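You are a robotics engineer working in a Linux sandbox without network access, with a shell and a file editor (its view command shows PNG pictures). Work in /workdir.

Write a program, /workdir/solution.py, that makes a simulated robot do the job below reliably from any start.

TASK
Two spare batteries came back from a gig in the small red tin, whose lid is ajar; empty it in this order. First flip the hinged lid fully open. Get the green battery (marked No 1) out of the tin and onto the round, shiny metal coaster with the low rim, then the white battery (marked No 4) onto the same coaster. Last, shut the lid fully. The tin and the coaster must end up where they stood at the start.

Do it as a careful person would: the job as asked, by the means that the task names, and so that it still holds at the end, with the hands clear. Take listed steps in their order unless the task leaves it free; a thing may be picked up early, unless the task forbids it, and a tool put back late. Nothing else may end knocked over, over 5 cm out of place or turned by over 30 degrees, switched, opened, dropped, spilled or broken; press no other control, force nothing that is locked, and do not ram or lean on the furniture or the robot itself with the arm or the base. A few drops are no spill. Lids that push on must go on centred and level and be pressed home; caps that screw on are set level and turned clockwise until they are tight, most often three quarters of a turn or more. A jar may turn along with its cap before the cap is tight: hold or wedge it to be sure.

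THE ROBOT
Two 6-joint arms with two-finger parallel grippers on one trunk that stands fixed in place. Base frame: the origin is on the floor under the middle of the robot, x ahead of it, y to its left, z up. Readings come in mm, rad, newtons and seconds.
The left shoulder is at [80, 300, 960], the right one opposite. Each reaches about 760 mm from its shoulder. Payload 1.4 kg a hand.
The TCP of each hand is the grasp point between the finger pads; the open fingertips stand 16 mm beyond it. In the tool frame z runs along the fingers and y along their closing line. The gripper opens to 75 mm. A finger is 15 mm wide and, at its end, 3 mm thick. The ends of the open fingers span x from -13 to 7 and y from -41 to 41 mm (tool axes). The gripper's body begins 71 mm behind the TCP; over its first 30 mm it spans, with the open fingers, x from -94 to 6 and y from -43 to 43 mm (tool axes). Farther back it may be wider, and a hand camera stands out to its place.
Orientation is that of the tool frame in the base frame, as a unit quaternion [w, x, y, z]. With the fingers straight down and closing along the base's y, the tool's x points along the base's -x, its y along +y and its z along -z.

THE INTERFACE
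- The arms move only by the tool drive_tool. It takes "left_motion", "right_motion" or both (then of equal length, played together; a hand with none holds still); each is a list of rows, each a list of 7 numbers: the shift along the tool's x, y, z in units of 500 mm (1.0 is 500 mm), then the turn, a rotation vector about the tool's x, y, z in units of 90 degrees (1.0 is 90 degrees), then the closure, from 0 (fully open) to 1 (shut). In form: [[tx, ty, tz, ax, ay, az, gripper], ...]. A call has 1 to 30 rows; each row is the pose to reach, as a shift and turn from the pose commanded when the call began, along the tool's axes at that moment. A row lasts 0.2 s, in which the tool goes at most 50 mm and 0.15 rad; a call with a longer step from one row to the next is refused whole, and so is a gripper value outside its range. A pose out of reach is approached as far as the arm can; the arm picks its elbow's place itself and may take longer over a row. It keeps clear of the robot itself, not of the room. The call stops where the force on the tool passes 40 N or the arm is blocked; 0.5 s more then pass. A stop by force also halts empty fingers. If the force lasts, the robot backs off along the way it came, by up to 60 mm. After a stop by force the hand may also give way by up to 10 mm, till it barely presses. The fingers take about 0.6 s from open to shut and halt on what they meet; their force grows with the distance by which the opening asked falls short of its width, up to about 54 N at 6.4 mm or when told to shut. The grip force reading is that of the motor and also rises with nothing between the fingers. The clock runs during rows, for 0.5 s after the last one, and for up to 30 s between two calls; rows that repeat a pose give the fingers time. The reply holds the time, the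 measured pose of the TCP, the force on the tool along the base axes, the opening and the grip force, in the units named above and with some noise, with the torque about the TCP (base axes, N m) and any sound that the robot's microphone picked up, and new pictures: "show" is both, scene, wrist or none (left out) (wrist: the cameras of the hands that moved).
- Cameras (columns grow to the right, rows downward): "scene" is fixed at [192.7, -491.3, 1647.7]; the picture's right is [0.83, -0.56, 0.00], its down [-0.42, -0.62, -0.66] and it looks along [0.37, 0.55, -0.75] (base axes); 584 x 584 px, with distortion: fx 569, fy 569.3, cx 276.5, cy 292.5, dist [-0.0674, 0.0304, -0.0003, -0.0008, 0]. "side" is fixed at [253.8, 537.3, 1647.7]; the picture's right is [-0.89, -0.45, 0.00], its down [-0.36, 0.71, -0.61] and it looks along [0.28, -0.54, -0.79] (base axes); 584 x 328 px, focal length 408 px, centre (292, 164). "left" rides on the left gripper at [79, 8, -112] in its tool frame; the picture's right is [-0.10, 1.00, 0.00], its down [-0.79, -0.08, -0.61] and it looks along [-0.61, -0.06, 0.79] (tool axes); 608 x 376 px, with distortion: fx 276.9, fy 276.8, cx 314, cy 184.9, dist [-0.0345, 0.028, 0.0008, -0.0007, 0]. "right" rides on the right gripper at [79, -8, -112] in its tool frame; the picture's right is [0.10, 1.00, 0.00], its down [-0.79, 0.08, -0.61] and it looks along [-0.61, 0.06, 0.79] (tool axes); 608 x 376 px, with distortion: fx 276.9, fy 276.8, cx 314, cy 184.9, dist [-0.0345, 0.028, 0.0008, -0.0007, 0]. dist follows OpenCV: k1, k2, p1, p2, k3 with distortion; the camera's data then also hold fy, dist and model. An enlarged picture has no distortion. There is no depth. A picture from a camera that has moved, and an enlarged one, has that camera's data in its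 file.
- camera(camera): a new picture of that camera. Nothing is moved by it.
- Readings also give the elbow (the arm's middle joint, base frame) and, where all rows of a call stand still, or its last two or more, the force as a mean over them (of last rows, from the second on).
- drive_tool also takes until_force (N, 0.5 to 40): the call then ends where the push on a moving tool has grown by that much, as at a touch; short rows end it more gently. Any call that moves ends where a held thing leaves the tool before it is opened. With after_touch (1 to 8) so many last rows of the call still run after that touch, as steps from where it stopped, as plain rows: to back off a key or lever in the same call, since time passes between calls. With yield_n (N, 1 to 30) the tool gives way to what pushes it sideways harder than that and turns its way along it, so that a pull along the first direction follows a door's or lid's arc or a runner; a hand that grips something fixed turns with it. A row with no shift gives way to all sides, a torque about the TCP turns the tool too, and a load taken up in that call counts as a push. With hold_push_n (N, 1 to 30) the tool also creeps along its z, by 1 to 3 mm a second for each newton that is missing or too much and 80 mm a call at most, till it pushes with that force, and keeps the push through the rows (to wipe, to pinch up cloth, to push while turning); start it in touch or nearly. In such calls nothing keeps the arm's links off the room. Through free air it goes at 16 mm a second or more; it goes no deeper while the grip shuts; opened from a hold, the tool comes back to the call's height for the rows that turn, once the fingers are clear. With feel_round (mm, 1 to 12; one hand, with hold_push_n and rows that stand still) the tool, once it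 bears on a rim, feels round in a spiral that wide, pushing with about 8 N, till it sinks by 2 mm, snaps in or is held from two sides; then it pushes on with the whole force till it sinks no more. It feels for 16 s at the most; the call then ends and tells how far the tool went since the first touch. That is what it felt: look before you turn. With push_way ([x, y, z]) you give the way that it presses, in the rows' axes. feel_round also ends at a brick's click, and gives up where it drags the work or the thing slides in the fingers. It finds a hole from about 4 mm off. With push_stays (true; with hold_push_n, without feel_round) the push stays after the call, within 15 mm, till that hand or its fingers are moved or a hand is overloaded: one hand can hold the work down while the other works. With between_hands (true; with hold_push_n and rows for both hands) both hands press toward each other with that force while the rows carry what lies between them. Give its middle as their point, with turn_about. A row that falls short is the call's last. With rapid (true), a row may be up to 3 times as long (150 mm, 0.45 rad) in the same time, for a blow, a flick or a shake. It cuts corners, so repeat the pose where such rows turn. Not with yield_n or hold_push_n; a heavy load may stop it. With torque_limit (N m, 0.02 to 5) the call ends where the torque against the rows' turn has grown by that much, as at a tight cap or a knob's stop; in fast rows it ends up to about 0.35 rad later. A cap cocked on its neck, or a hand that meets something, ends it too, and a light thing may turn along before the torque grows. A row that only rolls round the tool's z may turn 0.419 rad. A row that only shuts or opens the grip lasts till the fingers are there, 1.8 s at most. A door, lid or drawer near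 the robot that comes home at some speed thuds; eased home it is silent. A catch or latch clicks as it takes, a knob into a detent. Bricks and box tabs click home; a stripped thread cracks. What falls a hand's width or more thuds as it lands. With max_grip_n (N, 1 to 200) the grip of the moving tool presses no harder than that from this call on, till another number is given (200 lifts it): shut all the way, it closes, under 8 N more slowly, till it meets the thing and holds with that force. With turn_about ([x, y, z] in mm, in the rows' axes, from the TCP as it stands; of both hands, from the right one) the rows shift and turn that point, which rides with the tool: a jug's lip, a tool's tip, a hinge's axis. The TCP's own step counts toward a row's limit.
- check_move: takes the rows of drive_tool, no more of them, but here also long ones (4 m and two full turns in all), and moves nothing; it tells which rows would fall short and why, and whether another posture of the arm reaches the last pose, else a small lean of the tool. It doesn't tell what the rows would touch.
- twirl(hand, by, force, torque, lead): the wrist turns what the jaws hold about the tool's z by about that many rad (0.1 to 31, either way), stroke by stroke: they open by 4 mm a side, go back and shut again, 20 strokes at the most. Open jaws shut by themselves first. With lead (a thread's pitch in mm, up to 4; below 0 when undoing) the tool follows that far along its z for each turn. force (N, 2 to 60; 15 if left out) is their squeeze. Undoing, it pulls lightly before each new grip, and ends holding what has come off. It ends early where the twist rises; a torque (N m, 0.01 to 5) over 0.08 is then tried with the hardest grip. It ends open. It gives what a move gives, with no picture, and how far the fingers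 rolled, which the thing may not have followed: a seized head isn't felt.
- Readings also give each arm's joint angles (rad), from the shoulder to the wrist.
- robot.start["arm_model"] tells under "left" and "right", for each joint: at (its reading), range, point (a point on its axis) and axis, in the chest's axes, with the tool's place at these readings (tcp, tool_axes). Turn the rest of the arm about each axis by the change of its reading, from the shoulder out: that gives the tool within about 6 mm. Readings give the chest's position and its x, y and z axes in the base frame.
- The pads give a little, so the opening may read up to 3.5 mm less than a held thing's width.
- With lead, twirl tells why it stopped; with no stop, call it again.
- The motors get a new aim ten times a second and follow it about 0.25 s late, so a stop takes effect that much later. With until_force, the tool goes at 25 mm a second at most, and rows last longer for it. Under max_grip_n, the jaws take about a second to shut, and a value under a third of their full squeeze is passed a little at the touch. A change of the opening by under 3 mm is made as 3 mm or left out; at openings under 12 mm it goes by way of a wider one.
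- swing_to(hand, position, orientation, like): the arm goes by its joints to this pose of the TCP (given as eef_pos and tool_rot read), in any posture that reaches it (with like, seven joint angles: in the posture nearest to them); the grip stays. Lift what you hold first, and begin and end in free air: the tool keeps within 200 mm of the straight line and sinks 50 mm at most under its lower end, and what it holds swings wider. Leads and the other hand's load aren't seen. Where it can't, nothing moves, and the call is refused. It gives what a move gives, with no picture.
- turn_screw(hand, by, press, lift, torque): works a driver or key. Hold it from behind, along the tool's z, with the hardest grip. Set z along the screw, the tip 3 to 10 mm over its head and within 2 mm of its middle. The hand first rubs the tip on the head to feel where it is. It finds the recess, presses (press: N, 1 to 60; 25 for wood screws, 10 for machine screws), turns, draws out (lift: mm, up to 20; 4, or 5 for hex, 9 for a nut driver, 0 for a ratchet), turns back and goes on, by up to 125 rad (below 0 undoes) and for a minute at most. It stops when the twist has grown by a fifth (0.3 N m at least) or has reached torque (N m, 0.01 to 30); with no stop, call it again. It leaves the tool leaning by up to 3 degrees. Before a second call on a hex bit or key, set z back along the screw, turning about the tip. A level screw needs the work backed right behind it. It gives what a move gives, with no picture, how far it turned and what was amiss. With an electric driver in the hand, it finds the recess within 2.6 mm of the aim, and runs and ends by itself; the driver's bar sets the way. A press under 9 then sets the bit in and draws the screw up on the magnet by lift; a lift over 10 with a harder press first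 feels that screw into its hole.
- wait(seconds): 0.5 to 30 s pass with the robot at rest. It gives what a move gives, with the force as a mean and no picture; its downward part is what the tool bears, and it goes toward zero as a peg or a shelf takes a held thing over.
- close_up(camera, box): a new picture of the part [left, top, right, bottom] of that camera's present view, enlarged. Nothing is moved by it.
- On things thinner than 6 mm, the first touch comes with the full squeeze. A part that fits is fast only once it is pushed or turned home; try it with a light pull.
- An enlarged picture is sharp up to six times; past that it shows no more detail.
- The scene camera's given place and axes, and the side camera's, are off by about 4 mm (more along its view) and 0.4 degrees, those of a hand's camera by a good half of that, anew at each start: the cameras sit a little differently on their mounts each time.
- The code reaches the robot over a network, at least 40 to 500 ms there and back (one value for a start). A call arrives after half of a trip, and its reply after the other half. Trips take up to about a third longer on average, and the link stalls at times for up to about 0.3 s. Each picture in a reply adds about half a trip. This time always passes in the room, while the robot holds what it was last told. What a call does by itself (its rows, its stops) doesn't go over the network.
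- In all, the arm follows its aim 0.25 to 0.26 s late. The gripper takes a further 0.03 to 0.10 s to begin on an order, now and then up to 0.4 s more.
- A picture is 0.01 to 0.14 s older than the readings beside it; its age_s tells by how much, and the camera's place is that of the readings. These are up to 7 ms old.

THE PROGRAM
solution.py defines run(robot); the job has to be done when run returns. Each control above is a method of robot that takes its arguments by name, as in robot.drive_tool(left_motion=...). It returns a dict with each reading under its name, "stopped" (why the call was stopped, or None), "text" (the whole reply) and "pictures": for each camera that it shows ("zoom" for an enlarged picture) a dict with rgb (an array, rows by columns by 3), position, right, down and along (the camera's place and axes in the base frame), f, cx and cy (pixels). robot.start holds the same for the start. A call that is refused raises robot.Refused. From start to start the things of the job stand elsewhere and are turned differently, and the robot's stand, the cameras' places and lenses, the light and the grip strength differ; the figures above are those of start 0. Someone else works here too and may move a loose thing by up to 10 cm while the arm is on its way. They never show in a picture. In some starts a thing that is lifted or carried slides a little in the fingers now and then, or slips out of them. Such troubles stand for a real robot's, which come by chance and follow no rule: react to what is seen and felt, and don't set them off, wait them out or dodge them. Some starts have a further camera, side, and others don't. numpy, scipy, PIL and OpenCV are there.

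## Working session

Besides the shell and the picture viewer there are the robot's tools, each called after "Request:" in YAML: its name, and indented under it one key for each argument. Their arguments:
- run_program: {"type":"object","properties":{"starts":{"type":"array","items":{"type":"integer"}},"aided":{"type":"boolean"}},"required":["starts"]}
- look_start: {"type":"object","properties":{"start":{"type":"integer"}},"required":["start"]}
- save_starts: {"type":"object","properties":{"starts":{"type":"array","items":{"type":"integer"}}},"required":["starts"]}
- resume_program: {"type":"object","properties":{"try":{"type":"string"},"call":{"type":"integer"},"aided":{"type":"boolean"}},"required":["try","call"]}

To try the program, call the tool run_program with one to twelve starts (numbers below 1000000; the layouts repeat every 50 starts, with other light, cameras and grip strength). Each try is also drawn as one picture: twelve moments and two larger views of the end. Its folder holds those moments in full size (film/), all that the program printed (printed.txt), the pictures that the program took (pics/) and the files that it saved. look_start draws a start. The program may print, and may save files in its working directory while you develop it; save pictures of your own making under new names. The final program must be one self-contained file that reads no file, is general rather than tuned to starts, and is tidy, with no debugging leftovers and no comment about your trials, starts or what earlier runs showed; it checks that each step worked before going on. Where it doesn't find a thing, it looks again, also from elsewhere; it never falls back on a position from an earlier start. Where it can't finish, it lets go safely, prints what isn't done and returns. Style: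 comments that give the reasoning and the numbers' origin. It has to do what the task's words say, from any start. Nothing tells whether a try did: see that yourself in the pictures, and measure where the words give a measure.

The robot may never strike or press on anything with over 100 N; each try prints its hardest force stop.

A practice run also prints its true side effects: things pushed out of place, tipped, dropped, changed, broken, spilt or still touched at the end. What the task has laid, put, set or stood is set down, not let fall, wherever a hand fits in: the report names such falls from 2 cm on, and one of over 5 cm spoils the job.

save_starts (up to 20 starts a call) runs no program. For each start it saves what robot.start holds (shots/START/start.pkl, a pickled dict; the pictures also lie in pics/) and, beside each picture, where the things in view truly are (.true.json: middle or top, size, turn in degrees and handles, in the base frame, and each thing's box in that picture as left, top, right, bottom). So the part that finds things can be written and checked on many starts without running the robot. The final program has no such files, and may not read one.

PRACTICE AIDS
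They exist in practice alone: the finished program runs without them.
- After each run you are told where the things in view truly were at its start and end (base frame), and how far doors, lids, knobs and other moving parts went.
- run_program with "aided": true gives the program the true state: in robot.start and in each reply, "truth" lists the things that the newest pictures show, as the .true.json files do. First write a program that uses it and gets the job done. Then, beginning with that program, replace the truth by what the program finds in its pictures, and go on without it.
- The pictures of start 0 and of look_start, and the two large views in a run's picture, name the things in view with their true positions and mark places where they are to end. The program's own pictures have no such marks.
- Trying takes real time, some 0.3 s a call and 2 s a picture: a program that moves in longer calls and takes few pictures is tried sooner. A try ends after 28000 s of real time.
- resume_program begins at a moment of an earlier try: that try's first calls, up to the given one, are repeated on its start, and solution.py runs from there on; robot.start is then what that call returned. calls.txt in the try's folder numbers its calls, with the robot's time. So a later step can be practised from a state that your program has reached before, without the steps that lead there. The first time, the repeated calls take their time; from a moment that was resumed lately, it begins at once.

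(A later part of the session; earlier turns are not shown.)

View /workdir/runs/080_start901/film.png

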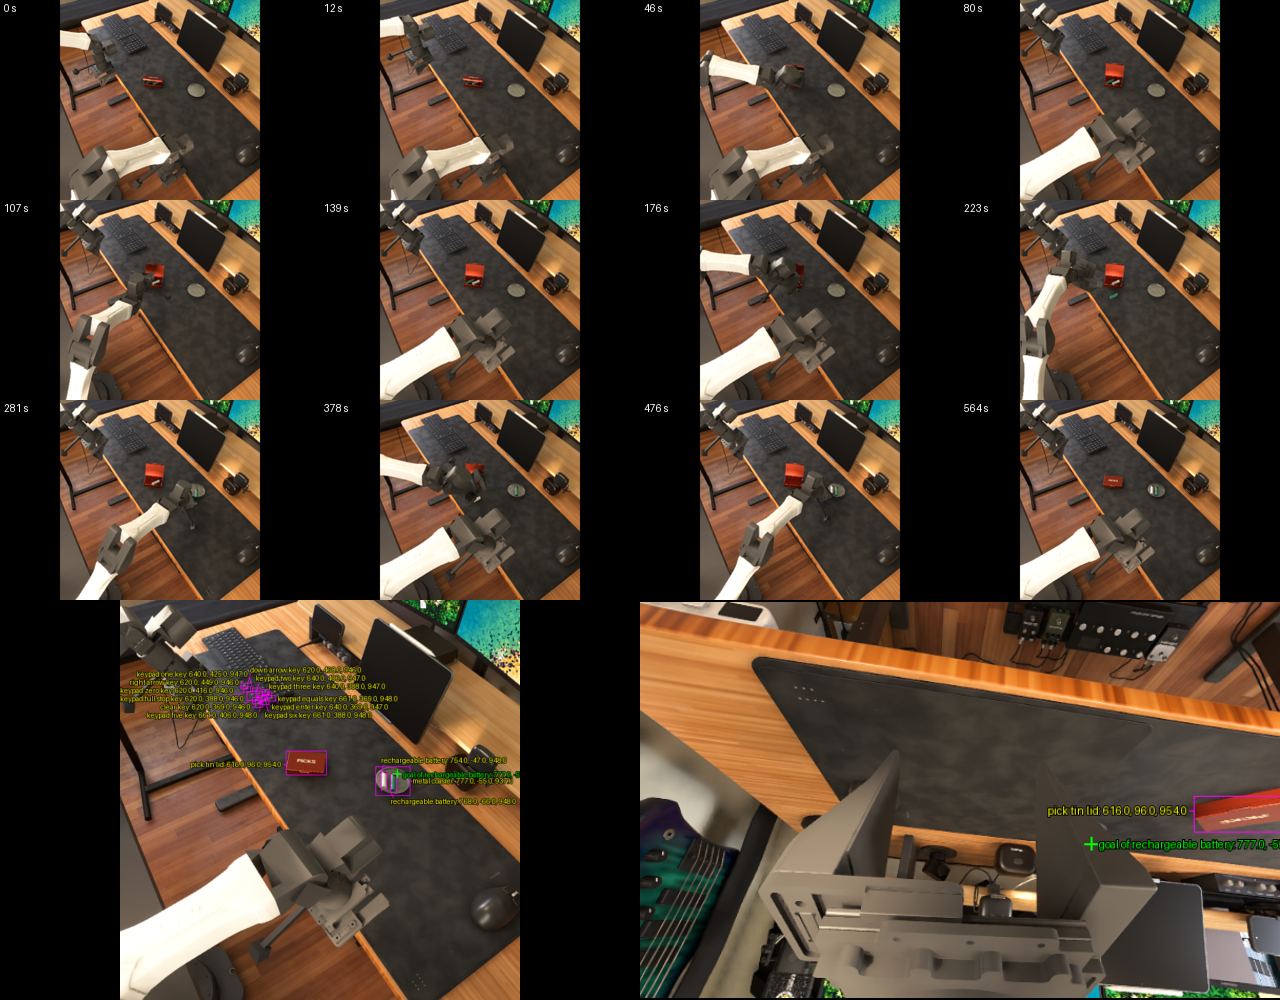

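```bash
cd /workdir && mkdir -p dev/old/v11 && cp dev/p?.py solution.py dev/old/v11/ && ls runs/080_start900 runs/080_start900/film | head -40; ls runs/080_start900/pics | wc -l
```

```text
runs/080_start900:
calls.txt
film
film.png
pics
printed.txt
solution.py

runs/080_start900/film:
00_0s.png
01_16s.png
02_42s.png
03_73s.png
04_101s.png
05_134s.png
06_165s.png
07_204s.png
08_261s.png
09_327s.png
10_405s.png
11_490s.png
168
```

Request:
run_program:
  starts: [912,913,914,915,916,917,918,919,920,921,922,923]
  aided: false

```text
start 912: the program ran to its end; ended at 457 s after 215 calls; force stops 0; side effects: none; picture: runs/081_start912/film.png
truly, at the start (base frame, mm): pick tin lid middle [621.0, 101.0, 971.0], turned to 29.6 degrees (shut 0.0, open 115.0); rechargeable battery middle [608.0, 110.0, 942.0], turned -90.0 degrees; metal coaster middle [752.0, -3.0, 937.0], turned 90.0 degrees; rechargeable battery middle [633.0, 90.0, 942.0], turned -90.0 degrees; clear key middle [620.0, 369.0, 946.0], slid to -0.0 (shut 0.0, open 2.0); keypad full stop key middle [620.0, 388.0, 946.0], slid to -0.0 (shut 0.0, open 2.0); keypad zero key middle [620.0, 416.0, 946.0], slid to -0.0 (shut 0.0, open 2.0); keypad enter key middle [640.0, 369.0, 947.0], slid to -0.0 (shut 0.0, open 2.0); keypad three key middle [640.0, 388.0, 947.0], slid to -0.0 (shut 0.0, open 2.0); keypad two key middle [640.0, 406.0, 947.0], slid to -0.0 (shut 0.0, open 2.0); right arrow key middle [620.0, 449.0, 946.0], slid to -0.0 (shut 0.0, open 2.0); keypad equals key middle [661.0, 369.0, 948.0], slid to -0.0 (shut 0.0, open 2.0); keypad one key middle [640.0, 425.0, 947.0], slid to -0.0 (shut 0.0, open 2.0); keypad six key middle [661.0, 388.0, 948.0], slid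 to -0.0 (shut 0.0, open 2.0); down arrow key middle [620.0, 468.0, 946.0], slid to -0.0 (shut 0.0, open 2.0); keypad five key middle [661.0, 406.0, 948.0], slid to -0.0 (shut 0.0, open 2.0)
truly, at the end (base frame, mm): pick tin lid middle [617.0, 97.0, 954.0], turned to -0.0 degrees (shut 0.0, open 115.0); rechargeable battery middle [738.0, -18.0, 948.0], turned -34.0 degrees; metal coaster middle [752.0, -3.0, 937.0], turned 90.0 degrees; rechargeable battery middle [728.0, 5.0, 948.0], turned -35.0 degrees; clear key middle [620.0, 369.0, 946.0], slid to -0.0 (shut 0.0, open 2.0); keypad full stop key middle [620.0, 388.0, 946.0], slid to -0.0 (shut 0.0, open 2.0); keypad enter key middle [640.0, 369.0, 947.0], slid to -0.0 (shut 0.0, open 2.0); keypad zero key middle [620.0, 416.0, 946.0], slid to -0.0 (shut 0.0, open 2.0); keypad three key middle [640.0, 388.0, 947.0], slid to -0.0 (shut 0.0, open 2.0); keypad two key middle [640.0, 406.0, 947.0], slid to -0.0 (shut 0.0, open 2.0); keypad equals key middle [661.0, 369.0, 948.0], slid to -0.0 (shut 0.0, open 2.0); right arrow key middle [620.0, 449.0, 946.0], slid to -0.0 (shut 0.0, open 2.0); keypad one key middle [640.0, 425.0, 947.0], slid to -0.0 (shut 0.0, open 2.0); keypad six key middle [661.0, 388.0, 948.0], slid to -0.0 (shut 0.0, open 2.0); down arrow key middle [620.0, 468.0, 946.0], slid to -0.0 (shut 0.0, open 2.0); keypad five key middle [661.0, 406.0, 948.0], slid to -0.0 (shut 0.0, open 2.0)
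truly, parts that move: pick tin lid turns from 0 (shut) to 115 (open) degrees: 29.6 at the start, -0 to 114.6 on the way, -0 at the end; clear key slides from 0 (shut) to 2 (open) mm: -0 at the start, -0 to -0 on the way, -0 at the end; keypad full stop key slides from 0 (shut) to 2 (open) mm: -0 at the start, -0 to -0 on the way, -0 at the end; keypad zero key slides from 0 (shut) to 2 (open) mm: -0 at the start, -0 to -0 on the way, -0 at the end; keypad enter key slides from 0 (shut) to 2 (open) mm: -0 at the start, -0 to -0 on the way, -0 at the end; keypad three key slides from 0 (shut) to 2 (open) mm: -0 at the start, -0 to -0 on the way, -0 at the end; keypad two key slides from 0 (shut) to 2 (open) mm: -0 at the start, -0 to -0 on the way, -0 at the end; right arrow key slides from 0 (shut) to 2 (open) mm: -0 at the start, -0 to -0 on the way, -0 at the end
Done: find the tin and the coaster
Done: open the lid
Done: lay the green battery on the coaster
Done: lay the white battery on the coaster
Done: shut the lid
Done: see that both batteries still lie on the coaster

start 913: the program ran to its end; ended at 405 s after 196 calls; force stops 0; side effects: none; picture: runs/081_start913/film.png
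truly, at the start (base frame, mm): pick tin lid middle [571.0, 101.0, 971.0], turned to 29.6 degrees (shut 0.0, open 115.0); rechargeable battery middle [558.0, 110.0, 942.0], turned -90.0 degrees; metal coaster middle [703.0, 39.0, 937.0], turned -129.0 degrees; rechargeable battery middle [583.0, 90.0, 942.0], turned -90.0 degrees; clear key middle [570.0, 369.0, 946.0], slid to -0.0 (shut 0.0, open 2.0); keypad full stop key middle [570.0, 388.0, 946.0], slid to -0.0 (shut 0.0, open 2.0); keypad zero key middle [570.0, 416.0, 946.0], slid to -0.0 (shut 0.0, open 2.0); keypad enter key middle [590.0, 369.0, 947.0], slid to -0.0 (shut 0.0, open 2.0); keypad three key middle [590.0, 388.0, 947.0], slid to -0.0 (shut 0.0, open 2.0); right arrow key middle [570.0, 449.0, 946.0], slid to -0.0 (shut 0.0, open 2.0); keypad two key middle [590.0, 406.0, 947.0], slid to -0.0 (shut 0.0, open 2.0); keypad one key middle [590.0, 425.0, 947.0], slid to -0.0 (shut 0.0, open 2.0); down arrow key middle [570.0, 468.0, 946.0], slid to -0.0 (shut 0.0, open 2.0); keypad equals key middle [611.0, 369.0, 948.0], slid to -0.0 (shut 0.0, open 2.0); keypad six key middle [611.0, 388.0, 948.0], slid to -0.0 (shut 0.0, open 2.0); left arrow key middle [570.0, 486.0, 946.0], slid to -0.0 (shut 0.0, open 2.0)
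truly, at the end (base frame, mm): pick tin lid middle [567.0, 100.0, 954.0], turned to -0.0 degrees (shut 0.0, open 115.0); rechargeable battery middle [691.0, 30.0, 948.0], turned -104.0 degrees; metal coaster middle [703.0, 39.0, 937.0], turned -129.0 degrees; rechargeable battery middle [690.0, 61.0, 948.0], turned -88.0 degrees; clear key middle [570.0, 369.0, 946.0], slid to -0.0 (shut 0.0, open 2.0); keypad full stop key middle [570.0, 388.0, 946.0], slid to -0.0 (shut 0.0, open 2.0); keypad zero key middle [570.0, 416.0, 946.0], slid to -0.0 (shut 0.0, open 2.0); keypad enter key middle [590.0, 369.0, 947.0], slid to -0.0 (shut 0.0, open 2.0); keypad three key middle [590.0, 388.0, 947.0], slid to -0.0 (shut 0.0, open 2.0); keypad two key middle [590.0, 406.0, 947.0], slid to -0.0 (shut 0.0, open 2.0); right arrow key middle [570.0, 449.0, 946.0], slid to -0.0 (shut 0.0, open 2.0); keypad equals key middle [611.0, 369.0, 948.0], slid to -0.0 (shut 0.0, open 2.0); keypad one key middle [590.0, 425.0, 947.0], slid to -0.0 (shut 0.0, open 2.0); keypad six key middle [611.0, 388.0, 948.0], slid to -0.0 (shut 0.0, open 2.0); down arrow key middle [570.0, 468.0, 946.0], slid to -0.0 (shut 0.0, open 2.0); keypad five key middle [611.0, 406.0, 948.0], slid to -0.0 (shut 0.0, open 2.0)
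truly, parts that move: pick tin lid turns from 0 (shut) to 115 (open) degrees: 29.6 at the start, -0 to 114.8 on the way, -0 at the end; clear key slides from 0 (shut) to 2 (open) mm: -0 at the start, -0 to -0 on the way, -0 at the end; keypad full stop key slides from 0 (shut) to 2 (open) mm: -0 at the start, -0 to -0 on the way, -0 at the end; keypad zero key slides from 0 (shut) to 2 (open) mm: -0 at the start, -0 to -0 on the way, -0 at the end; keypad enter key slides from 0 (shut) to 2 (open) mm: -0 at the start, -0 to -0 on the way, -0 at the end; keypad three key slides from 0 (shut) to 2 (open) mm: -0 at the start, -0 to -0 on the way, -0 at the end; right arrow key slides from 0 (shut) to 2 (open) mm: -0 at the start, -0 to -0 on the way, -0 at the end; keypad two key slides from 0 (shut) to 2 (open) mm: -0 at the start, -0 to -0 on the way, -0 at the end
Done: find the tin and the coaster
Done: open the lid
Done: lay the green battery on the coaster
Done: lay the white battery on the coaster
Trying again: the tin was not seen where it was expected
Done: shut the lid
Done: see that both batteries still lie on the coaster

start 914: the program ran to its end; ended at 283 s after 114 calls; force stops 0; side effects: none; picture: runs/081_start914/film.png
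truly, at the start (base frame, mm): pick tin lid middle [471.0, 101.0, 971.0], turned to 29.6 degrees (shut 0.0, open 115.0); rechargeable battery middle [458.0, 110.0, 942.0], turned -90.0 degrees; metal coaster middle [448.0, -48.0, 937.0], turned -169.0 degrees; rechargeable battery middle [483.0, 90.0, 942.0], turned -90.0 degrees; clear key middle [470.0, 369.0, 946.0], slid to -0.0 (shut 0.0, open 2.0); keypad full stop key middle [470.0, 388.0, 946.0], slid to -0.0 (shut 0.0, open 2.0); desk down key middle [332.0, -572.0, 887.0], slid to -0.0 (shut 0.0, open 2.0); keypad enter key middle [490.0, 369.0, 947.0], slid to -0.0 (shut 0.0, open 2.0); keypad zero key middle [470.0, 416.0, 946.0], slid to -0.0 (shut 0.0, open 2.0); keypad three key middle [490.0, 388.0, 947.0], slid to -0.0 (shut 0.0, open 2.0); sit key middle [332.0, -598.0, 887.0], slid to -0.0 (shut 0.0, open 2.0); keypad two key middle [490.0, 406.0, 947.0], slid to -0.0 (shut 0.0, open 2.0); keypad equals key middle [511.0, 369.0, 948.0], slid to -0.0 (shut 0.0, open 2.0); keypad six key middle [511.0, 388.0, 948.0], slid to -0.0 (shut 0.0, open 2.0); right arrow key middle [470.0, 449.0, 946.0], slid to -0.0 (shut 0.0, open 2.0); keypad one key middle [490.0, 425.0, 947.0], slid to -0.0 (shut 0.0, open 2.0)
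truly, at the end (base frame, mm): pick tin lid middle [468.0, 97.0, 954.0], turned to -0.0 degrees (shut 0.0, open 115.0); rechargeable battery middle [456.0, -40.0, 948.0], turned -132.0 degrees; metal coaster middle [448.0, -48.0, 937.0], turned -169.0 degrees; rechargeable battery middle [434.0, -62.0, 948.0], turned -133.0 degrees; clear key middle [470.0, 369.0, 946.0], slid to -0.0 (shut 0.0, open 2.0); keypad full stop key middle [470.0, 388.0, 946.0], slid to -0.0 (shut 0.0, open 2.0); keypad enter key middle [490.0, 369.0, 947.0], slid to -0.0 (shut 0.0, open 2.0); keypad three key middle [490.0, 388.0, 947.0], slid to -0.0 (shut 0.0, open 2.0); keypad zero key middle [470.0, 416.0, 946.0], slid to -0.0 (shut 0.0, open 2.0); desk up key middle [332.0, -546.0, 887.0], slid to -0.0 (shut 0.0, open 2.0); keypad equals key middle [511.0, 369.0, 948.0], slid to -0.0 (shut 0.0, open 2.0); keypad two key middle [490.0, 406.0, 947.0], slid to -0.0 (shut 0.0, open 2.0); desk down key middle [332.0, -572.0, 887.0], slid to -0.0 (shut 0.0, open 2.0); keypad six key middle [511.0, 388.0, 948.0], slid to -0.0 (shut 0.0, open 2.0); keypad one key middle [490.0, 425.0, 947.0], slid to -0.0 (shut 0.0, open 2.0); right arrow key middle [470.0, 449.0, 946.0], slid to -0.0 (shut 0.0, open 2.0)
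truly, parts that move: pick tin lid turns from 0 (shut) to 115 (open) degrees: 29.6 at the start, -0 to 113.8 on the way, -0 at the end; clear key slides from 0 (shut) to 2 (open) mm: -0 at the start, -0 to -0 on the way, -0 at the end; keypad full stop key slides from 0 (shut) to 2 (open) mm: -0 at the start, -0 to -0 on the way, -0 at the end; desk down key slides from 0 (shut) to 2 (open) mm: -0 at the start, -0 to -0 on the way, -0 at the end; keypad enter key slides from 0 (shut) to 2 (open) mm: -0 at the start, -0 to -0 on the way, -0 at the end; keypad zero key slides from 0 (shut) to 2 (open) mm: -0 at the start, -0 to -0 on the way, -0 at the end; keypad three key slides from 0 (shut) to 2 (open) mm: -0 at the start, -0 to -0 on the way, -0 at the end; sit key slides from 0 (shut) to 2 (open) mm: -0 at the start, -0 to -0 on the way, -0 at the end
Done: find the tin and the coaster
Done: open the lid
Done: lay the green battery on the coaster
Done: lay the white battery on the coaster
Done: shut the lid
Done: see that both batteries still lie on the coaster

start 915: the program ran to its end; ended at 278 s after 130 calls; force stops 0; side effects: none; picture: runs/081_start915/film.png
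truly, at the start (base frame, mm): pick tin lid middle [521.0, 51.0, 971.0], turned to 29.6 degrees (shut 0.0, open 115.0); rechargeable battery middle [508.0, 60.0, 942.0], turned -90.0 degrees; metal coaster middle [567.0, -63.0, 937.0], turned -174.0 degrees; rechargeable battery middle [533.0, 40.0, 942.0], turned -90.0 degrees; clear key middle [520.0, 319.0, 946.0], slid to -0.0 (shut 0.0, open 2.0); keypad full stop key middle [520.0, 338.0, 946.0], slid to -0.0 (shut 0.0, open 2.0); keypad zero key middle [520.0, 366.0, 946.0], slid to -0.0 (shut 0.0, open 2.0); keypad enter key middle [540.0, 319.0, 947.0], slid to -0.0 (shut 0.0, open 2.0); keypad three key middle [540.0, 338.0, 947.0], slid to -0.0 (shut 0.0, open 2.0); keypad two key middle [540.0, 356.0, 947.0], slid to -0.0 (shut 0.0, open 2.0); right arrow key middle [520.0, 399.0, 946.0], slid to -0.0 (shut 0.0, open 2.0); keypad equals key middle [561.0, 319.0, 948.0], slid to -0.0 (shut 0.0, open 2.0); keypad one key middle [540.0, 375.0, 947.0], slid to -0.0 (shut 0.0, open 2.0); keypad six key middle [561.0, 338.0, 948.0], slid to -0.0 (shut 0.0, open 2.0); down arrow key middle [520.0, 418.0, 946.0], slid to -0.0 (shut 0.0, open 2.0); keypad five key middle [561.0, 356.0, 948.0], slid to -0.0 (shut 0.0, open 2.0)
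truly, at the end (base frame, mm): pick tin lid middle [517.0, 47.0, 954.0], turned to -0.0 degrees (shut 0.0, open 115.0); rechargeable battery middle [575.0, -72.0, 948.0], turned -65.0 degrees; metal coaster middle [567.0, -63.0, 937.0], turned -174.0 degrees; rechargeable battery middle [558.0, -46.0, 948.0], turned -65.0 degrees; clear key middle [520.0, 319.0, 946.0], slid to -0.0 (shut 0.0, open 2.0); keypad full stop key middle [520.0, 338.0, 946.0], slid to -0.0 (shut 0.0, open 2.0); keypad enter key middle [540.0, 319.0, 947.0], slid to -0.0 (shut 0.0, open 2.0); keypad zero key middle [520.0, 366.0, 946.0], slid to -0.0 (shut 0.0, open 2.0); keypad three key middle [540.0, 338.0, 947.0], slid to -0.0 (shut 0.0, open 2.0); keypad two key middle [540.0, 356.0, 947.0], slid to -0.0 (shut 0.0, open 2.0); keypad equals key middle [561.0, 319.0, 948.0], slid to -0.0 (shut 0.0, open 2.0); right arrow key middle [520.0, 399.0, 946.0], slid to -0.0 (shut 0.0, open 2.0); keypad one key middle [540.0, 375.0, 947.0], slid to -0.0 (shut 0.0, open 2.0); keypad six key middle [561.0, 338.0, 948.0], slid to -0.0 (shut 0.0, open 2.0); keypad five key middle [561.0, 356.0, 948.0], slid to -0.0 (shut 0.0, open 2.0); down arrow key middle [520.0, 418.0, 946.0], slid to -0.0 (shut 0.0, open 2.0)
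truly, parts that move: pick tin lid turns from 0 (shut) to 115 (open) degrees: 29.6 at the start, -0 to 113.7 on the way, -0 at the end; clear key slides from 0 (shut) to 2 (open) mm: -0 at the start, -0 to -0 on the way, -0 at the end; keypad full stop key slides from 0 (shut) to 2 (open) mm: -0 at the start, -0 to -0 on the way, -0 at the end; keypad zero key slides from 0 (shut) to 2 (open) mm: -0 at the start, -0 to -0 on the way, -0 at the end; keypad enter key slides from 0 (shut) to 2 (open) mm: -0 at the start, -0 to -0 on the way, -0 at the end; keypad three key slides from 0 (shut) to 2 (open) mm: -0 at the start, -0 to -0 on the way, -0 at the end; keypad two key slides from 0 (shut) to 2 (open) mm: -0 at the start, -0 to -0 on the way, -0 at the end; right arrow key slides from 0 (shut) to 2 (open) mm: -0 at the start, -0 to -0 on the way, -0 at the end
Done: find the tin and the coaster
Done: open the lid
Done: lay the green battery on the coaster
Trying again: the tin was not seen where it was expected
Done: lay the white battery on the coaster
Done: shut the lid
Done: see that both batteries still lie on the coaster

start 916: the program ran to its end; ended at 633 s after 255 calls; force stops 0; side effects: none; picture: runs/081_start916/film.png
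truly, at the start (base frame, mm): pick tin lid middle [521.0, 151.0, 971.0], turned to 29.6 degrees (shut 0.0, open 115.0); rechargeable battery middle [508.0, 160.0, 942.0], turned -90.0 degrees; metal coaster middle [500.0, 16.0, 937.0], turned 150.0 degrees; rechargeable battery middle [533.0, 140.0, 942.0], turned -90.0 degrees; desk up key middle [382.0, -496.0, 887.0], slid to -0.0 (shut 0.0, open 2.0); desk down key middle [382.0, -522.0, 887.0], slid to -0.0 (shut 0.0, open 2.0); sit key middle [382.0, -548.0, 887.0], slid to -0.0 (shut 0.0, open 2.0); clear key middle [520.0, 419.0, 946.0], slid to -0.0 (shut 0.0, open 2.0); keypad full stop key middle [520.0, 438.0, 946.0], slid to -0.0 (shut 0.0, open 2.0); keypad zero key middle [520.0, 466.0, 946.0], slid to -0.0 (shut 0.0, open 2.0); keypad enter key middle [540.0, 419.0, 947.0], slid to -0.0 (shut 0.0, open 2.0); keypad three key middle [540.0, 438.0, 947.0], slid to -0.0 (shut 0.0, open 2.0); right arrow key middle [520.0, 499.0, 946.0], slid to -0.0 (shut 0.0, open 2.0); keypad two key middle [540.0, 456.0, 947.0], slid to -0.0 (shut 0.0, open 2.0); keypad one key middle [540.0, 475.0, 947.0], slid to -0.0 (shut 0.0, open 2.0); down arrow key middle [520.0, 518.0, 946.0], slid to -0.0 (shut 0.0, open 2.0)
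truly, at the end (base frame, mm): pick tin lid middle [518.0, 147.0, 954.0], turned to -0.0 degrees (shut 0.0, open 115.0); rechargeable battery middle [504.0, 31.0, 948.0], turned -122.0 degrees; metal coaster middle [507.0, 17.0, 937.0], turned 138.0 degrees; rechargeable battery middle [495.0, -1.0, 948.0], turned -122.0 degrees; desk up key middle [382.0, -496.0, 887.0], slid to -0.0 (shut 0.0, open 2.0); desk down key middle [382.0, -522.0, 887.0], slid to -0.0 (shut 0.0, open 2.0); clear key middle [520.0, 419.0, 946.0], slid to -0.0 (shut 0.0, open 2.0); keypad full stop key middle [520.0, 438.0, 946.0], slid to -0.0 (shut 0.0, open 2.0); keypad zero key middle [520.0, 466.0, 946.0], slid to -0.0 (shut 0.0, open 2.0); sit key middle [382.0, -548.0, 887.0], slid to -0.0 (shut 0.0, open 2.0); keypad enter key middle [540.0, 419.0, 947.0], slid to -0.0 (shut 0.0, open 2.0); keypad three key middle [540.0, 438.0, 947.0], slid to -0.0 (shut 0.0, open 2.0); keypad two key middle [540.0, 456.0, 947.0], slid to -0.0 (shut 0.0, open 2.0); right arrow key middle [520.0, 499.0, 946.0], slid to -0.0 (shut 0.0, open 2.0); keypad one key middle [540.0, 475.0, 947.0], slid to -0.0 (shut 0.0, open 2.0); stand key middle [382.0, -574.0, 887.0], slid to -0.0 (shut 0.0, open 2.0)
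truly, parts that move: pick tin lid turns from 0 (shut) to 115 (open) degrees: 29.6 at the start, -0 to 115 on the way, -0 at the end; desk up key slides from 0 (shut) to 2 (open) mm: -0 at the start, -0 to -0 on the way, -0 at the end; desk down key slides from 0 (shut) to 2 (open) mm: -0 at the start, -0 to -0 on the way, -0 at the end; sit key slides from 0 (shut) to 2 (open) mm: -0 at the start, -0 to -0 on the way, -0 at the end; clear key slides from 0 (shut) to 2 (open) mm: -0 at the start, -0 to -0 on the way, -0 at the end; keypad full stop key slides from 0 (shut) to 2 (open) mm: -0 at the start, -0 to -0 on the way, -0 at the end; keypad zero key slides from 0 (shut) to 2 (open) mm: -0 at the start, -0 to -0 on the way, -0 at the end; keypad enter key slides from 0 (shut) to 2 (open) mm: -0 at the start, -0 to -0 on the way, -0 at the end
Done: find the tin and the coaster
Done: open the lid
Trying again: the coaster was not seen where it was expected
Done: lay the green battery on the coaster
Done: lay the white battery on the coaster
Done: shut the lid
Done: see that both batteries still lie on the coaster

start 917: the program ran to its end; ended at 269 s after 123 calls; force stops 0; side effects: none; picture: runs/081_start917/film.png
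truly, at the start (base frame, mm): pick tin lid middle [521.0, 101.0, 971.0], turned to 29.6 degrees (shut 0.0, open 115.0); rechargeable battery middle [508.0, 110.0, 942.0], turned -90.0 degrees; metal coaster middle [522.0, -20.0, 937.0], turned 70.0 degrees; rechargeable battery middle [533.0, 90.0, 942.0], turned -90.0 degrees; desk up key middle [382.0, -546.0, 887.0], slid to -0.0 (shut 0.0, open 2.0); desk down key middle [382.0, -572.0, 887.0], slid to -0.0 (shut 0.0, open 2.0); keypad enter key middle [540.0, 369.0, 947.0], slid to -0.0 (shut 0.0, open 2.0); keypad equals key middle [561.0, 369.0, 948.0], slid to -0.0 (shut 0.0, open 2.0); keypad plus key middle [582.0, 369.0, 950.0], slid to -0.0 (shut 0.0, open 2.0); mouse pad middle [585.0, -301.0, 934.0], turned -90.0 degrees; keypad minus key middle [603.0, 369.0, 951.0], slid to -0.0 (shut 0.0, open 2.0); calculator key middle [619.0, 369.0, 952.0], slid to -0.0 (shut 0.0, open 2.0); keyboard middle [570.0, 570.0, 941.0], turned -90.0 degrees; pick tin middle [520.0, 100.0, 943.0], turned -40.0 degrees; mouse middle [650.0, -423.0, 958.0], turned -90.0 degrees; desk mat middle [582.0, 113.0, 931.0], turned -90.0 degrees
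truly, at the end (base frame, mm): pick tin lid middle [518.0, 97.0, 954.0], turned to -0.0 degrees (shut 0.0, open 115.0); rechargeable battery middle [525.0, -11.0, 948.0], turned -125.0 degrees; metal coaster middle [522.0, -20.0, 937.0], turned 70.0 degrees; rechargeable battery middle [510.0, -35.0, 948.0], turned -125.0 degrees; clear key middle [520.0, 369.0, 946.0], slid to -0.0 (shut 0.0, open 2.0); keypad full stop key middle [520.0, 388.0, 946.0], slid to -0.0 (shut 0.0, open 2.0); keypad zero key middle [520.0, 416.0, 946.0], slid to -0.0 (shut 0.0, open 2.0); right arrow key middle [520.0, 449.0, 946.0], slid to -0.0 (shut 0.0, open 2.0); down arrow key middle [520.0, 468.0, 946.0], slid to -0.0 (shut 0.0, open 2.0); keypad enter key middle [540.0, 369.0, 947.0], slid to -0.0 (shut 0.0, open 2.0); keypad three key middle [540.0, 388.0, 947.0], slid to -0.0 (shut 0.0, open 2.0); keypad two key middle [540.0, 406.0, 947.0], slid to -0.0 (shut 0.0, open 2.0); keypad one key middle [540.0, 425.0, 947.0], slid to -0.0 (shut 0.0, open 2.0); desk up key middle [382.0, -546.0, 887.0], slid to -0.0 (shut 0.0, open 2.0); left arrow key middle [520.0, 486.0, 946.0], slid to -0.0 (shut 0.0, open 2.0); up arrow key middle [540.0, 468.0, 947.0], slid to -0.0 (shut 0.0, open 2.0)
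truly, parts that move: pick tin lid turns from 0 (shut) to 115 (open) degrees: 29.6 at the start, -0 to 113.5 on the way, -0 at the end; desk up key slides from 0 (shut) to 2 (open) mm: -0 at the start, -0 to -0 on the way, -0 at the end; desk down key slides from 0 (shut) to 2 (open) mm: -0 at the start, -0 to -0 on the way, -0 at the end; keypad enter key slides from 0 (shut) to 2 (open) mm: -0 at the start, -0 to -0 on the way, -0 at the end; keypad equals key slides from 0 (shut) to 2 (open) mm: -0 at the start, -0 to -0 on the way, -0 at the end; keypad plus key slides from 0 (shut) to 2 (open) mm: -0 at the start, -0 to -0 on the way, -0 at the end; keypad minus key slides from 0 (shut) to 2 (open) mm: -0 at the start, -0 to -0 on the way, -0 at the end; calculator key slides from 0 (shut) to 2 (open) mm: -0 at the start, -0 to -0 on the way, -0 at the end
Done: find the tin and the coaster
Done: open the lid
Done: lay the green battery on the coaster
Done: lay the white battery on the coaster
Done: shut the lid
Done: see that both batteries still lie on the coaster

start 918: the program ran to its end; ended at 438 s after 195 calls; force stops 0; side effects: none; picture: runs/081_start918/film.png
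truly, at the start (base frame, mm): pick tin lid middle [571.0, 51.0, 971.0], turned to 29.6 degrees (shut 0.0, open 115.0); rechargeable battery middle [558.0, 60.0, 942.0], turned -90.0 degrees; metal coaster middle [679.0, -73.0, 937.0], turned -105.0 degrees; rechargeable battery middle [583.0, 40.0, 942.0], turned -90.0 degrees; clear key middle [570.0, 319.0, 946.0], slid to -0.0 (shut 0.0, open 2.0); keypad full stop key middle [570.0, 338.0, 946.0], slid to -0.0 (shut 0.0, open 2.0); keypad zero key middle [570.0, 366.0, 946.0], slid to -0.0 (shut 0.0, open 2.0); keypad enter key middle [590.0, 319.0, 947.0], slid to -0.0 (shut 0.0, open 2.0); keypad three key middle [590.0, 338.0, 947.0], slid to -0.0 (shut 0.0, open 2.0); keypad two key middle [590.0, 356.0, 947.0], slid to -0.0 (shut 0.0, open 2.0); keypad equals key middle [611.0, 319.0, 948.0], slid to -0.0 (shut 0.0, open 2.0); keypad six key middle [611.0, 338.0, 948.0], slid to -0.0 (shut 0.0, open 2.0); keypad five key middle [611.0, 356.0, 948.0], slid to -0.0 (shut 0.0, open 2.0); right control key middle [570.0, 466.0, 946.0], slid to -0.0 (shut 0.0, open 2.0); keypad plus key middle [632.0, 319.0, 950.0], slid to -0.0 (shut 0.0, open 2.0); menu key middle [570.0, 496.0, 946.0], slid to -0.0 (shut 0.0, open 2.0)
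truly, at the end (base frame, mm): pick tin lid middle [568.0, 47.0, 954.0], turned to -0.0 degrees (shut 0.0, open 115.0); rechargeable battery middle [663.0, -68.0, 948.0], turned -71.0 degrees; metal coaster middle [679.0, -73.0, 937.0], turned -105.0 degrees; rechargeable battery middle [683.0, -93.0, 948.0], turned -70.0 degrees; clear key middle [570.0, 319.0, 946.0], slid to -0.0 (shut 0.0, open 2.0); keypad full stop key middle [570.0, 338.0, 946.0], slid to -0.0 (shut 0.0, open 2.0); keypad zero key middle [570.0, 366.0, 946.0], slid to -0.0 (shut 0.0, open 2.0); right arrow key middle [570.0, 399.0, 946.0], slid to -0.0 (shut 0.0, open 2.0); keypad enter key middle [590.0, 319.0, 947.0], slid to -0.0 (shut 0.0, open 2.0); keypad three key middle [590.0, 338.0, 947.0], slid to -0.0 (shut 0.0, open 2.0); keypad two key middle [590.0, 356.0, 947.0], slid to -0.0 (shut 0.0, open 2.0); keypad one key middle [590.0, 375.0, 947.0], slid to -0.0 (shut 0.0, open 2.0); keypad equals key middle [611.0, 319.0, 948.0], slid to -0.0 (shut 0.0, open 2.0); keypad six key middle [611.0, 338.0, 948.0], slid to -0.0 (shut 0.0, open 2.0); up arrow key middle [590.0, 418.0, 947.0], slid to -0.0 (shut 0.0, open 2.0); keypad five key middle [611.0, 356.0, 948.0], slid to -0.0 (shut 0.0, open 2.0)
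truly, parts that move: pick tin lid turns from 0 (shut) to 115 (open) degrees: 29.6 at the start, -0 to 114.2 on the way, -0 at the end; clear key slides from 0 (shut) to 2 (open) mm: -0 at the start, -0 to -0 on the way, -0 at the end; keypad full stop key slides from 0 (shut) to 2 (open) mm: -0 at the start, -0 to -0 on the way, -0 at the end; keypad zero key slides from 0 (shut) to 2 (open) mm: -0 at the start, -0 to -0 on the way, -0 at the end; keypad enter key slides from 0 (shut) to 2 (open) mm: -0 at the start, -0 to -0 on the way, -0 at the end; keypad three key slides from 0 (shut) to 2 (open) mm: -0 at the start, -0 to -0 on the way, -0 at the end; keypad two key slides from 0 (shut) to 2 (open) mm: -0 at the start, -0 to -0 on the way, -0 at the end; keypad equals key slides from 0 (shut) to 2 (open) mm: -0 at the start, -0 to -0 on the way, -0 at the end
Done: find the tin and the coaster
Done: open the lid
Done: lay the green battery on the coaster
Done: lay the white battery on the coaster
Done: shut the lid
Done: see that both batteries still lie on the coaster

start 919: the program ran to its end; ended at 250 s after 110 calls; force stops 0; side effects: none; picture: runs/081_start919/film.png
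truly, at the start (base frame, mm): pick tin lid middle [571.0, 101.0, 971.0], turned to 29.6 degrees (shut 0.0, open 115.0); rechargeable battery middle [558.0, 110.0, 942.0], turned -90.0 degrees; metal coaster middle [546.0, -39.0, 937.0], turned -25.0 degrees; rechargeable battery middle [583.0, 90.0, 942.0], turned -90.0 degrees; clear key middle [570.0, 369.0, 946.0], slid to -0.0 (shut 0.0, open 2.0); keypad full stop key middle [570.0, 388.0, 946.0], slid to -0.0 (shut 0.0, open 2.0); keypad zero key middle [570.0, 416.0, 946.0], slid to -0.0 (shut 0.0, open 2.0); keypad enter key middle [590.0, 369.0, 947.0], slid to -0.0 (shut 0.0, open 2.0); keypad three key middle [590.0, 388.0, 947.0], slid to -0.0 (shut 0.0, open 2.0); right arrow key middle [570.0, 449.0, 946.0], slid to -0.0 (shut 0.0, open 2.0); keypad two key middle [590.0, 406.0, 947.0], slid to -0.0 (shut 0.0, open 2.0); keypad one key middle [590.0, 425.0, 947.0], slid to -0.0 (shut 0.0, open 2.0); down arrow key middle [570.0, 468.0, 946.0], slid to -0.0 (shut 0.0, open 2.0); keypad equals key middle [611.0, 369.0, 948.0], slid to -0.0 (shut 0.0, open 2.0); keypad six key middle [611.0, 388.0, 948.0], slid to -0.0 (shut 0.0, open 2.0); left arrow key middle [570.0, 486.0, 946.0], slid to -0.0 (shut 0.0, open 2.0)
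truly, at the end (base frame, mm): pick tin lid middle [567.0, 96.0, 954.0], turned to -0.0 degrees (shut 0.0, open 115.0); rechargeable battery middle [537.0, -49.0, 948.0], turned -125.0 degrees; metal coaster middle [546.0, -39.0, 937.0], turned -25.0 degrees; rechargeable battery middle [554.0, -27.0, 948.0], turned -125.0 degrees; clear key middle [570.0, 369.0, 946.0], slid to -0.0 (shut 0.0, open 2.0); keypad full stop key middle [570.0, 388.0, 946.0], slid to -0.0 (shut 0.0, open 2.0); keypad zero key middle [570.0, 416.0, 946.0], slid to -0.0 (shut 0.0, open 2.0); keypad enter key middle [590.0, 369.0, 947.0], slid to -0.0 (shut 0.0, open 2.0); keypad three key middle [590.0, 388.0, 947.0], slid to -0.0 (shut 0.0, open 2.0); keypad two key middle [590.0, 406.0, 947.0], slid to -0.0 (shut 0.0, open 2.0); right arrow key middle [570.0, 449.0, 946.0], slid to -0.0 (shut 0.0, open 2.0); keypad equals key middle [611.0, 369.0, 948.0], slid to -0.0 (shut 0.0, open 2.0); keypad one key middle [590.0, 425.0, 947.0], slid to -0.0 (shut 0.0, open 2.0); down arrow key middle [570.0, 468.0, 946.0], slid to -0.0 (shut 0.0, open 2.0); keypad six key middle [611.0, 388.0, 948.0], slid to -0.0 (shut 0.0, open 2.0); keypad five key middle [611.0, 406.0, 948.0], slid to -0.0 (shut 0.0, open 2.0)
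truly, parts that move: pick tin lid turns from 0 (shut) to 115 (open) degrees: 29.6 at the start, -0 to 113.8 on the way, -0 at the end; clear key slides from 0 (shut) to 2 (open) mm: -0 at the start, -0 to -0 on the way, -0 at the end; keypad full stop key slides from 0 (shut) to 2 (open) mm: -0 at the start, -0 to -0 on the way, -0 at the end; keypad zero key slides from 0 (shut) to 2 (open) mm: -0 at the start, -0 to -0 on the way, -0 at the end; keypad enter key slides from 0 (shut) to 2 (open) mm: -0 at the start, -0 to -0 on the way, -0 at the end; keypad three key slides from 0 (shut) to 2 (open) mm: -0 at the start, -0 to -0 on the way, -0 at the end; right arrow key slides from 0 (shut) to 2 (open) mm: -0 at the start, -0 to -0 on the way, -0 at the end; keypad two key slides from 0 (shut) to 2 (open) mm: -0 at the start, -0 to -0 on the way, -0 at the end
Done: find the tin and the coaster
Done: open the lid
Done: lay the green battery on the coaster
Done: lay the white battery on the coaster
Done: shut the lid
Done: see that both batteries still lie on the coaster

start 920: the program ran to its end; ended at 271 s after 128 calls; force stops 0; side effects: none; picture: runs/081_start920/film.png
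truly, at the start (base frame, mm): pick tin lid middle [571.0, 51.0, 971.0], turned to 29.6 degrees (shut 0.0, open 115.0); rechargeable battery middle [558.0, 60.0, 942.0], turned -90.0 degrees; metal coaster middle [637.0, -72.0, 937.0], turned 113.0 degrees; rechargeable battery middle [583.0, 40.0, 942.0], turned -90.0 degrees; clear key middle [570.0, 319.0, 946.0], slid to -0.0 (shut 0.0, open 2.0); keypad full stop key middle [570.0, 338.0, 946.0], slid to -0.0 (shut 0.0, open 2.0); keypad zero key middle [570.0, 366.0, 946.0], slid to -0.0 (shut 0.0, open 2.0); right arrow key middle [570.0, 399.0, 946.0], slid to -0.0 (shut 0.0, open 2.0); keypad enter key middle [590.0, 319.0, 947.0], slid to -0.0 (shut 0.0, open 2.0); keypad three key middle [590.0, 338.0, 947.0], slid to -0.0 (shut 0.0, open 2.0); down arrow key middle [570.0, 418.0, 946.0], slid to -0.0 (shut 0.0, open 2.0); keypad two key middle [590.0, 356.0, 947.0], slid to -0.0 (shut 0.0, open 2.0); keypad one key middle [590.0, 375.0, 947.0], slid to -0.0 (shut 0.0, open 2.0); left arrow key middle [570.0, 436.0, 946.0], slid to -0.0 (shut 0.0, open 2.0); keypad equals key middle [611.0, 319.0, 948.0], slid to -0.0 (shut 0.0, open 2.0); up arrow key middle [590.0, 418.0, 947.0], slid to -0.0 (shut 0.0, open 2.0)
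truly, at the end (base frame, mm): pick tin lid middle [565.0, 45.0, 954.0], turned to -0.0 degrees (shut 0.0, open 115.0); rechargeable battery middle [634.0, -60.0, 948.0], turned -68.0 degrees; metal coaster middle [637.0, -72.0, 937.0], turned 113.0 degrees; rechargeable battery middle [640.0, -91.0, 948.0], turned -68.0 degrees; clear key middle [570.0, 319.0, 946.0], slid to -0.0 (shut 0.0, open 2.0); keypad full stop key middle [570.0, 338.0, 946.0], slid to -0.0 (shut 0.0, open 2.0); keypad zero key middle [570.0, 366.0, 946.0], slid to -0.0 (shut 0.0, open 2.0); right arrow key middle [570.0, 399.0, 946.0], slid to -0.0 (shut 0.0, open 2.0); keypad enter key middle [590.0, 319.0, 947.0], slid to -0.0 (shut 0.0, open 2.0); keypad three key middle [590.0, 338.0, 947.0], slid to -0.0 (shut 0.0, open 2.0); keypad two key middle [590.0, 356.0, 947.0], slid to -0.0 (shut 0.0, open 2.0); down arrow key middle [570.0, 418.0, 946.0], slid to -0.0 (shut 0.0, open 2.0); keypad one key middle [590.0, 375.0, 947.0], slid to -0.0 (shut 0.0, open 2.0); left arrow key middle [570.0, 436.0, 946.0], slid to -0.0 (shut 0.0, open 2.0); keypad equals key middle [611.0, 319.0, 948.0], slid to -0.0 (shut 0.0, open 2.0); keypad six key middle [611.0, 338.0, 948.0], slid to -0.0 (shut 0.0, open 2.0)
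truly, parts that move: pick tin lid turns from 0 (shut) to 115 (open) degrees: 29.6 at the start, -0 to 113.8 on the way, -0 at the end; clear key slides from 0 (shut) to 2 (open) mm: -0 at the start, -0 to -0 on the way, -0 at the end; keypad full stop key slides from 0 (shut) to 2 (open) mm: -0 at the start, -0 to -0 on the way, -0 at the end; keypad zero key slides from 0 (shut) to 2 (open) mm: -0 at the start, -0 to -0 on the way, -0 at the end; right arrow key slides from 0 (shut) to 2 (open) mm: -0 at the start, -0 to -0 on the way, -0 at the end; keypad enter key slides from 0 (shut) to 2 (open) mm: -0 at the start, -0 to -0 on the way, -0 at the end; keypad three key slides from 0 (shut) to 2 (open) mm: -0 at the start, -0 to -0 on the way, -0 at the end; down arrow key slides from 0 (shut) to 2 (open) mm: -0 at the start, -0 to -0 on the way, -0 at the end
Done: find the tin and the coaster
Done: open the lid
Done: lay the green battery on the coaster
Done: lay the white battery on the coaster
Done: shut the lid
Done: see that both batteries still lie on the coaster

start 921: the program ran to its end; ended at 485 s after 239 calls; force stops 0; side effects: none; picture: runs/081_start921/film.png
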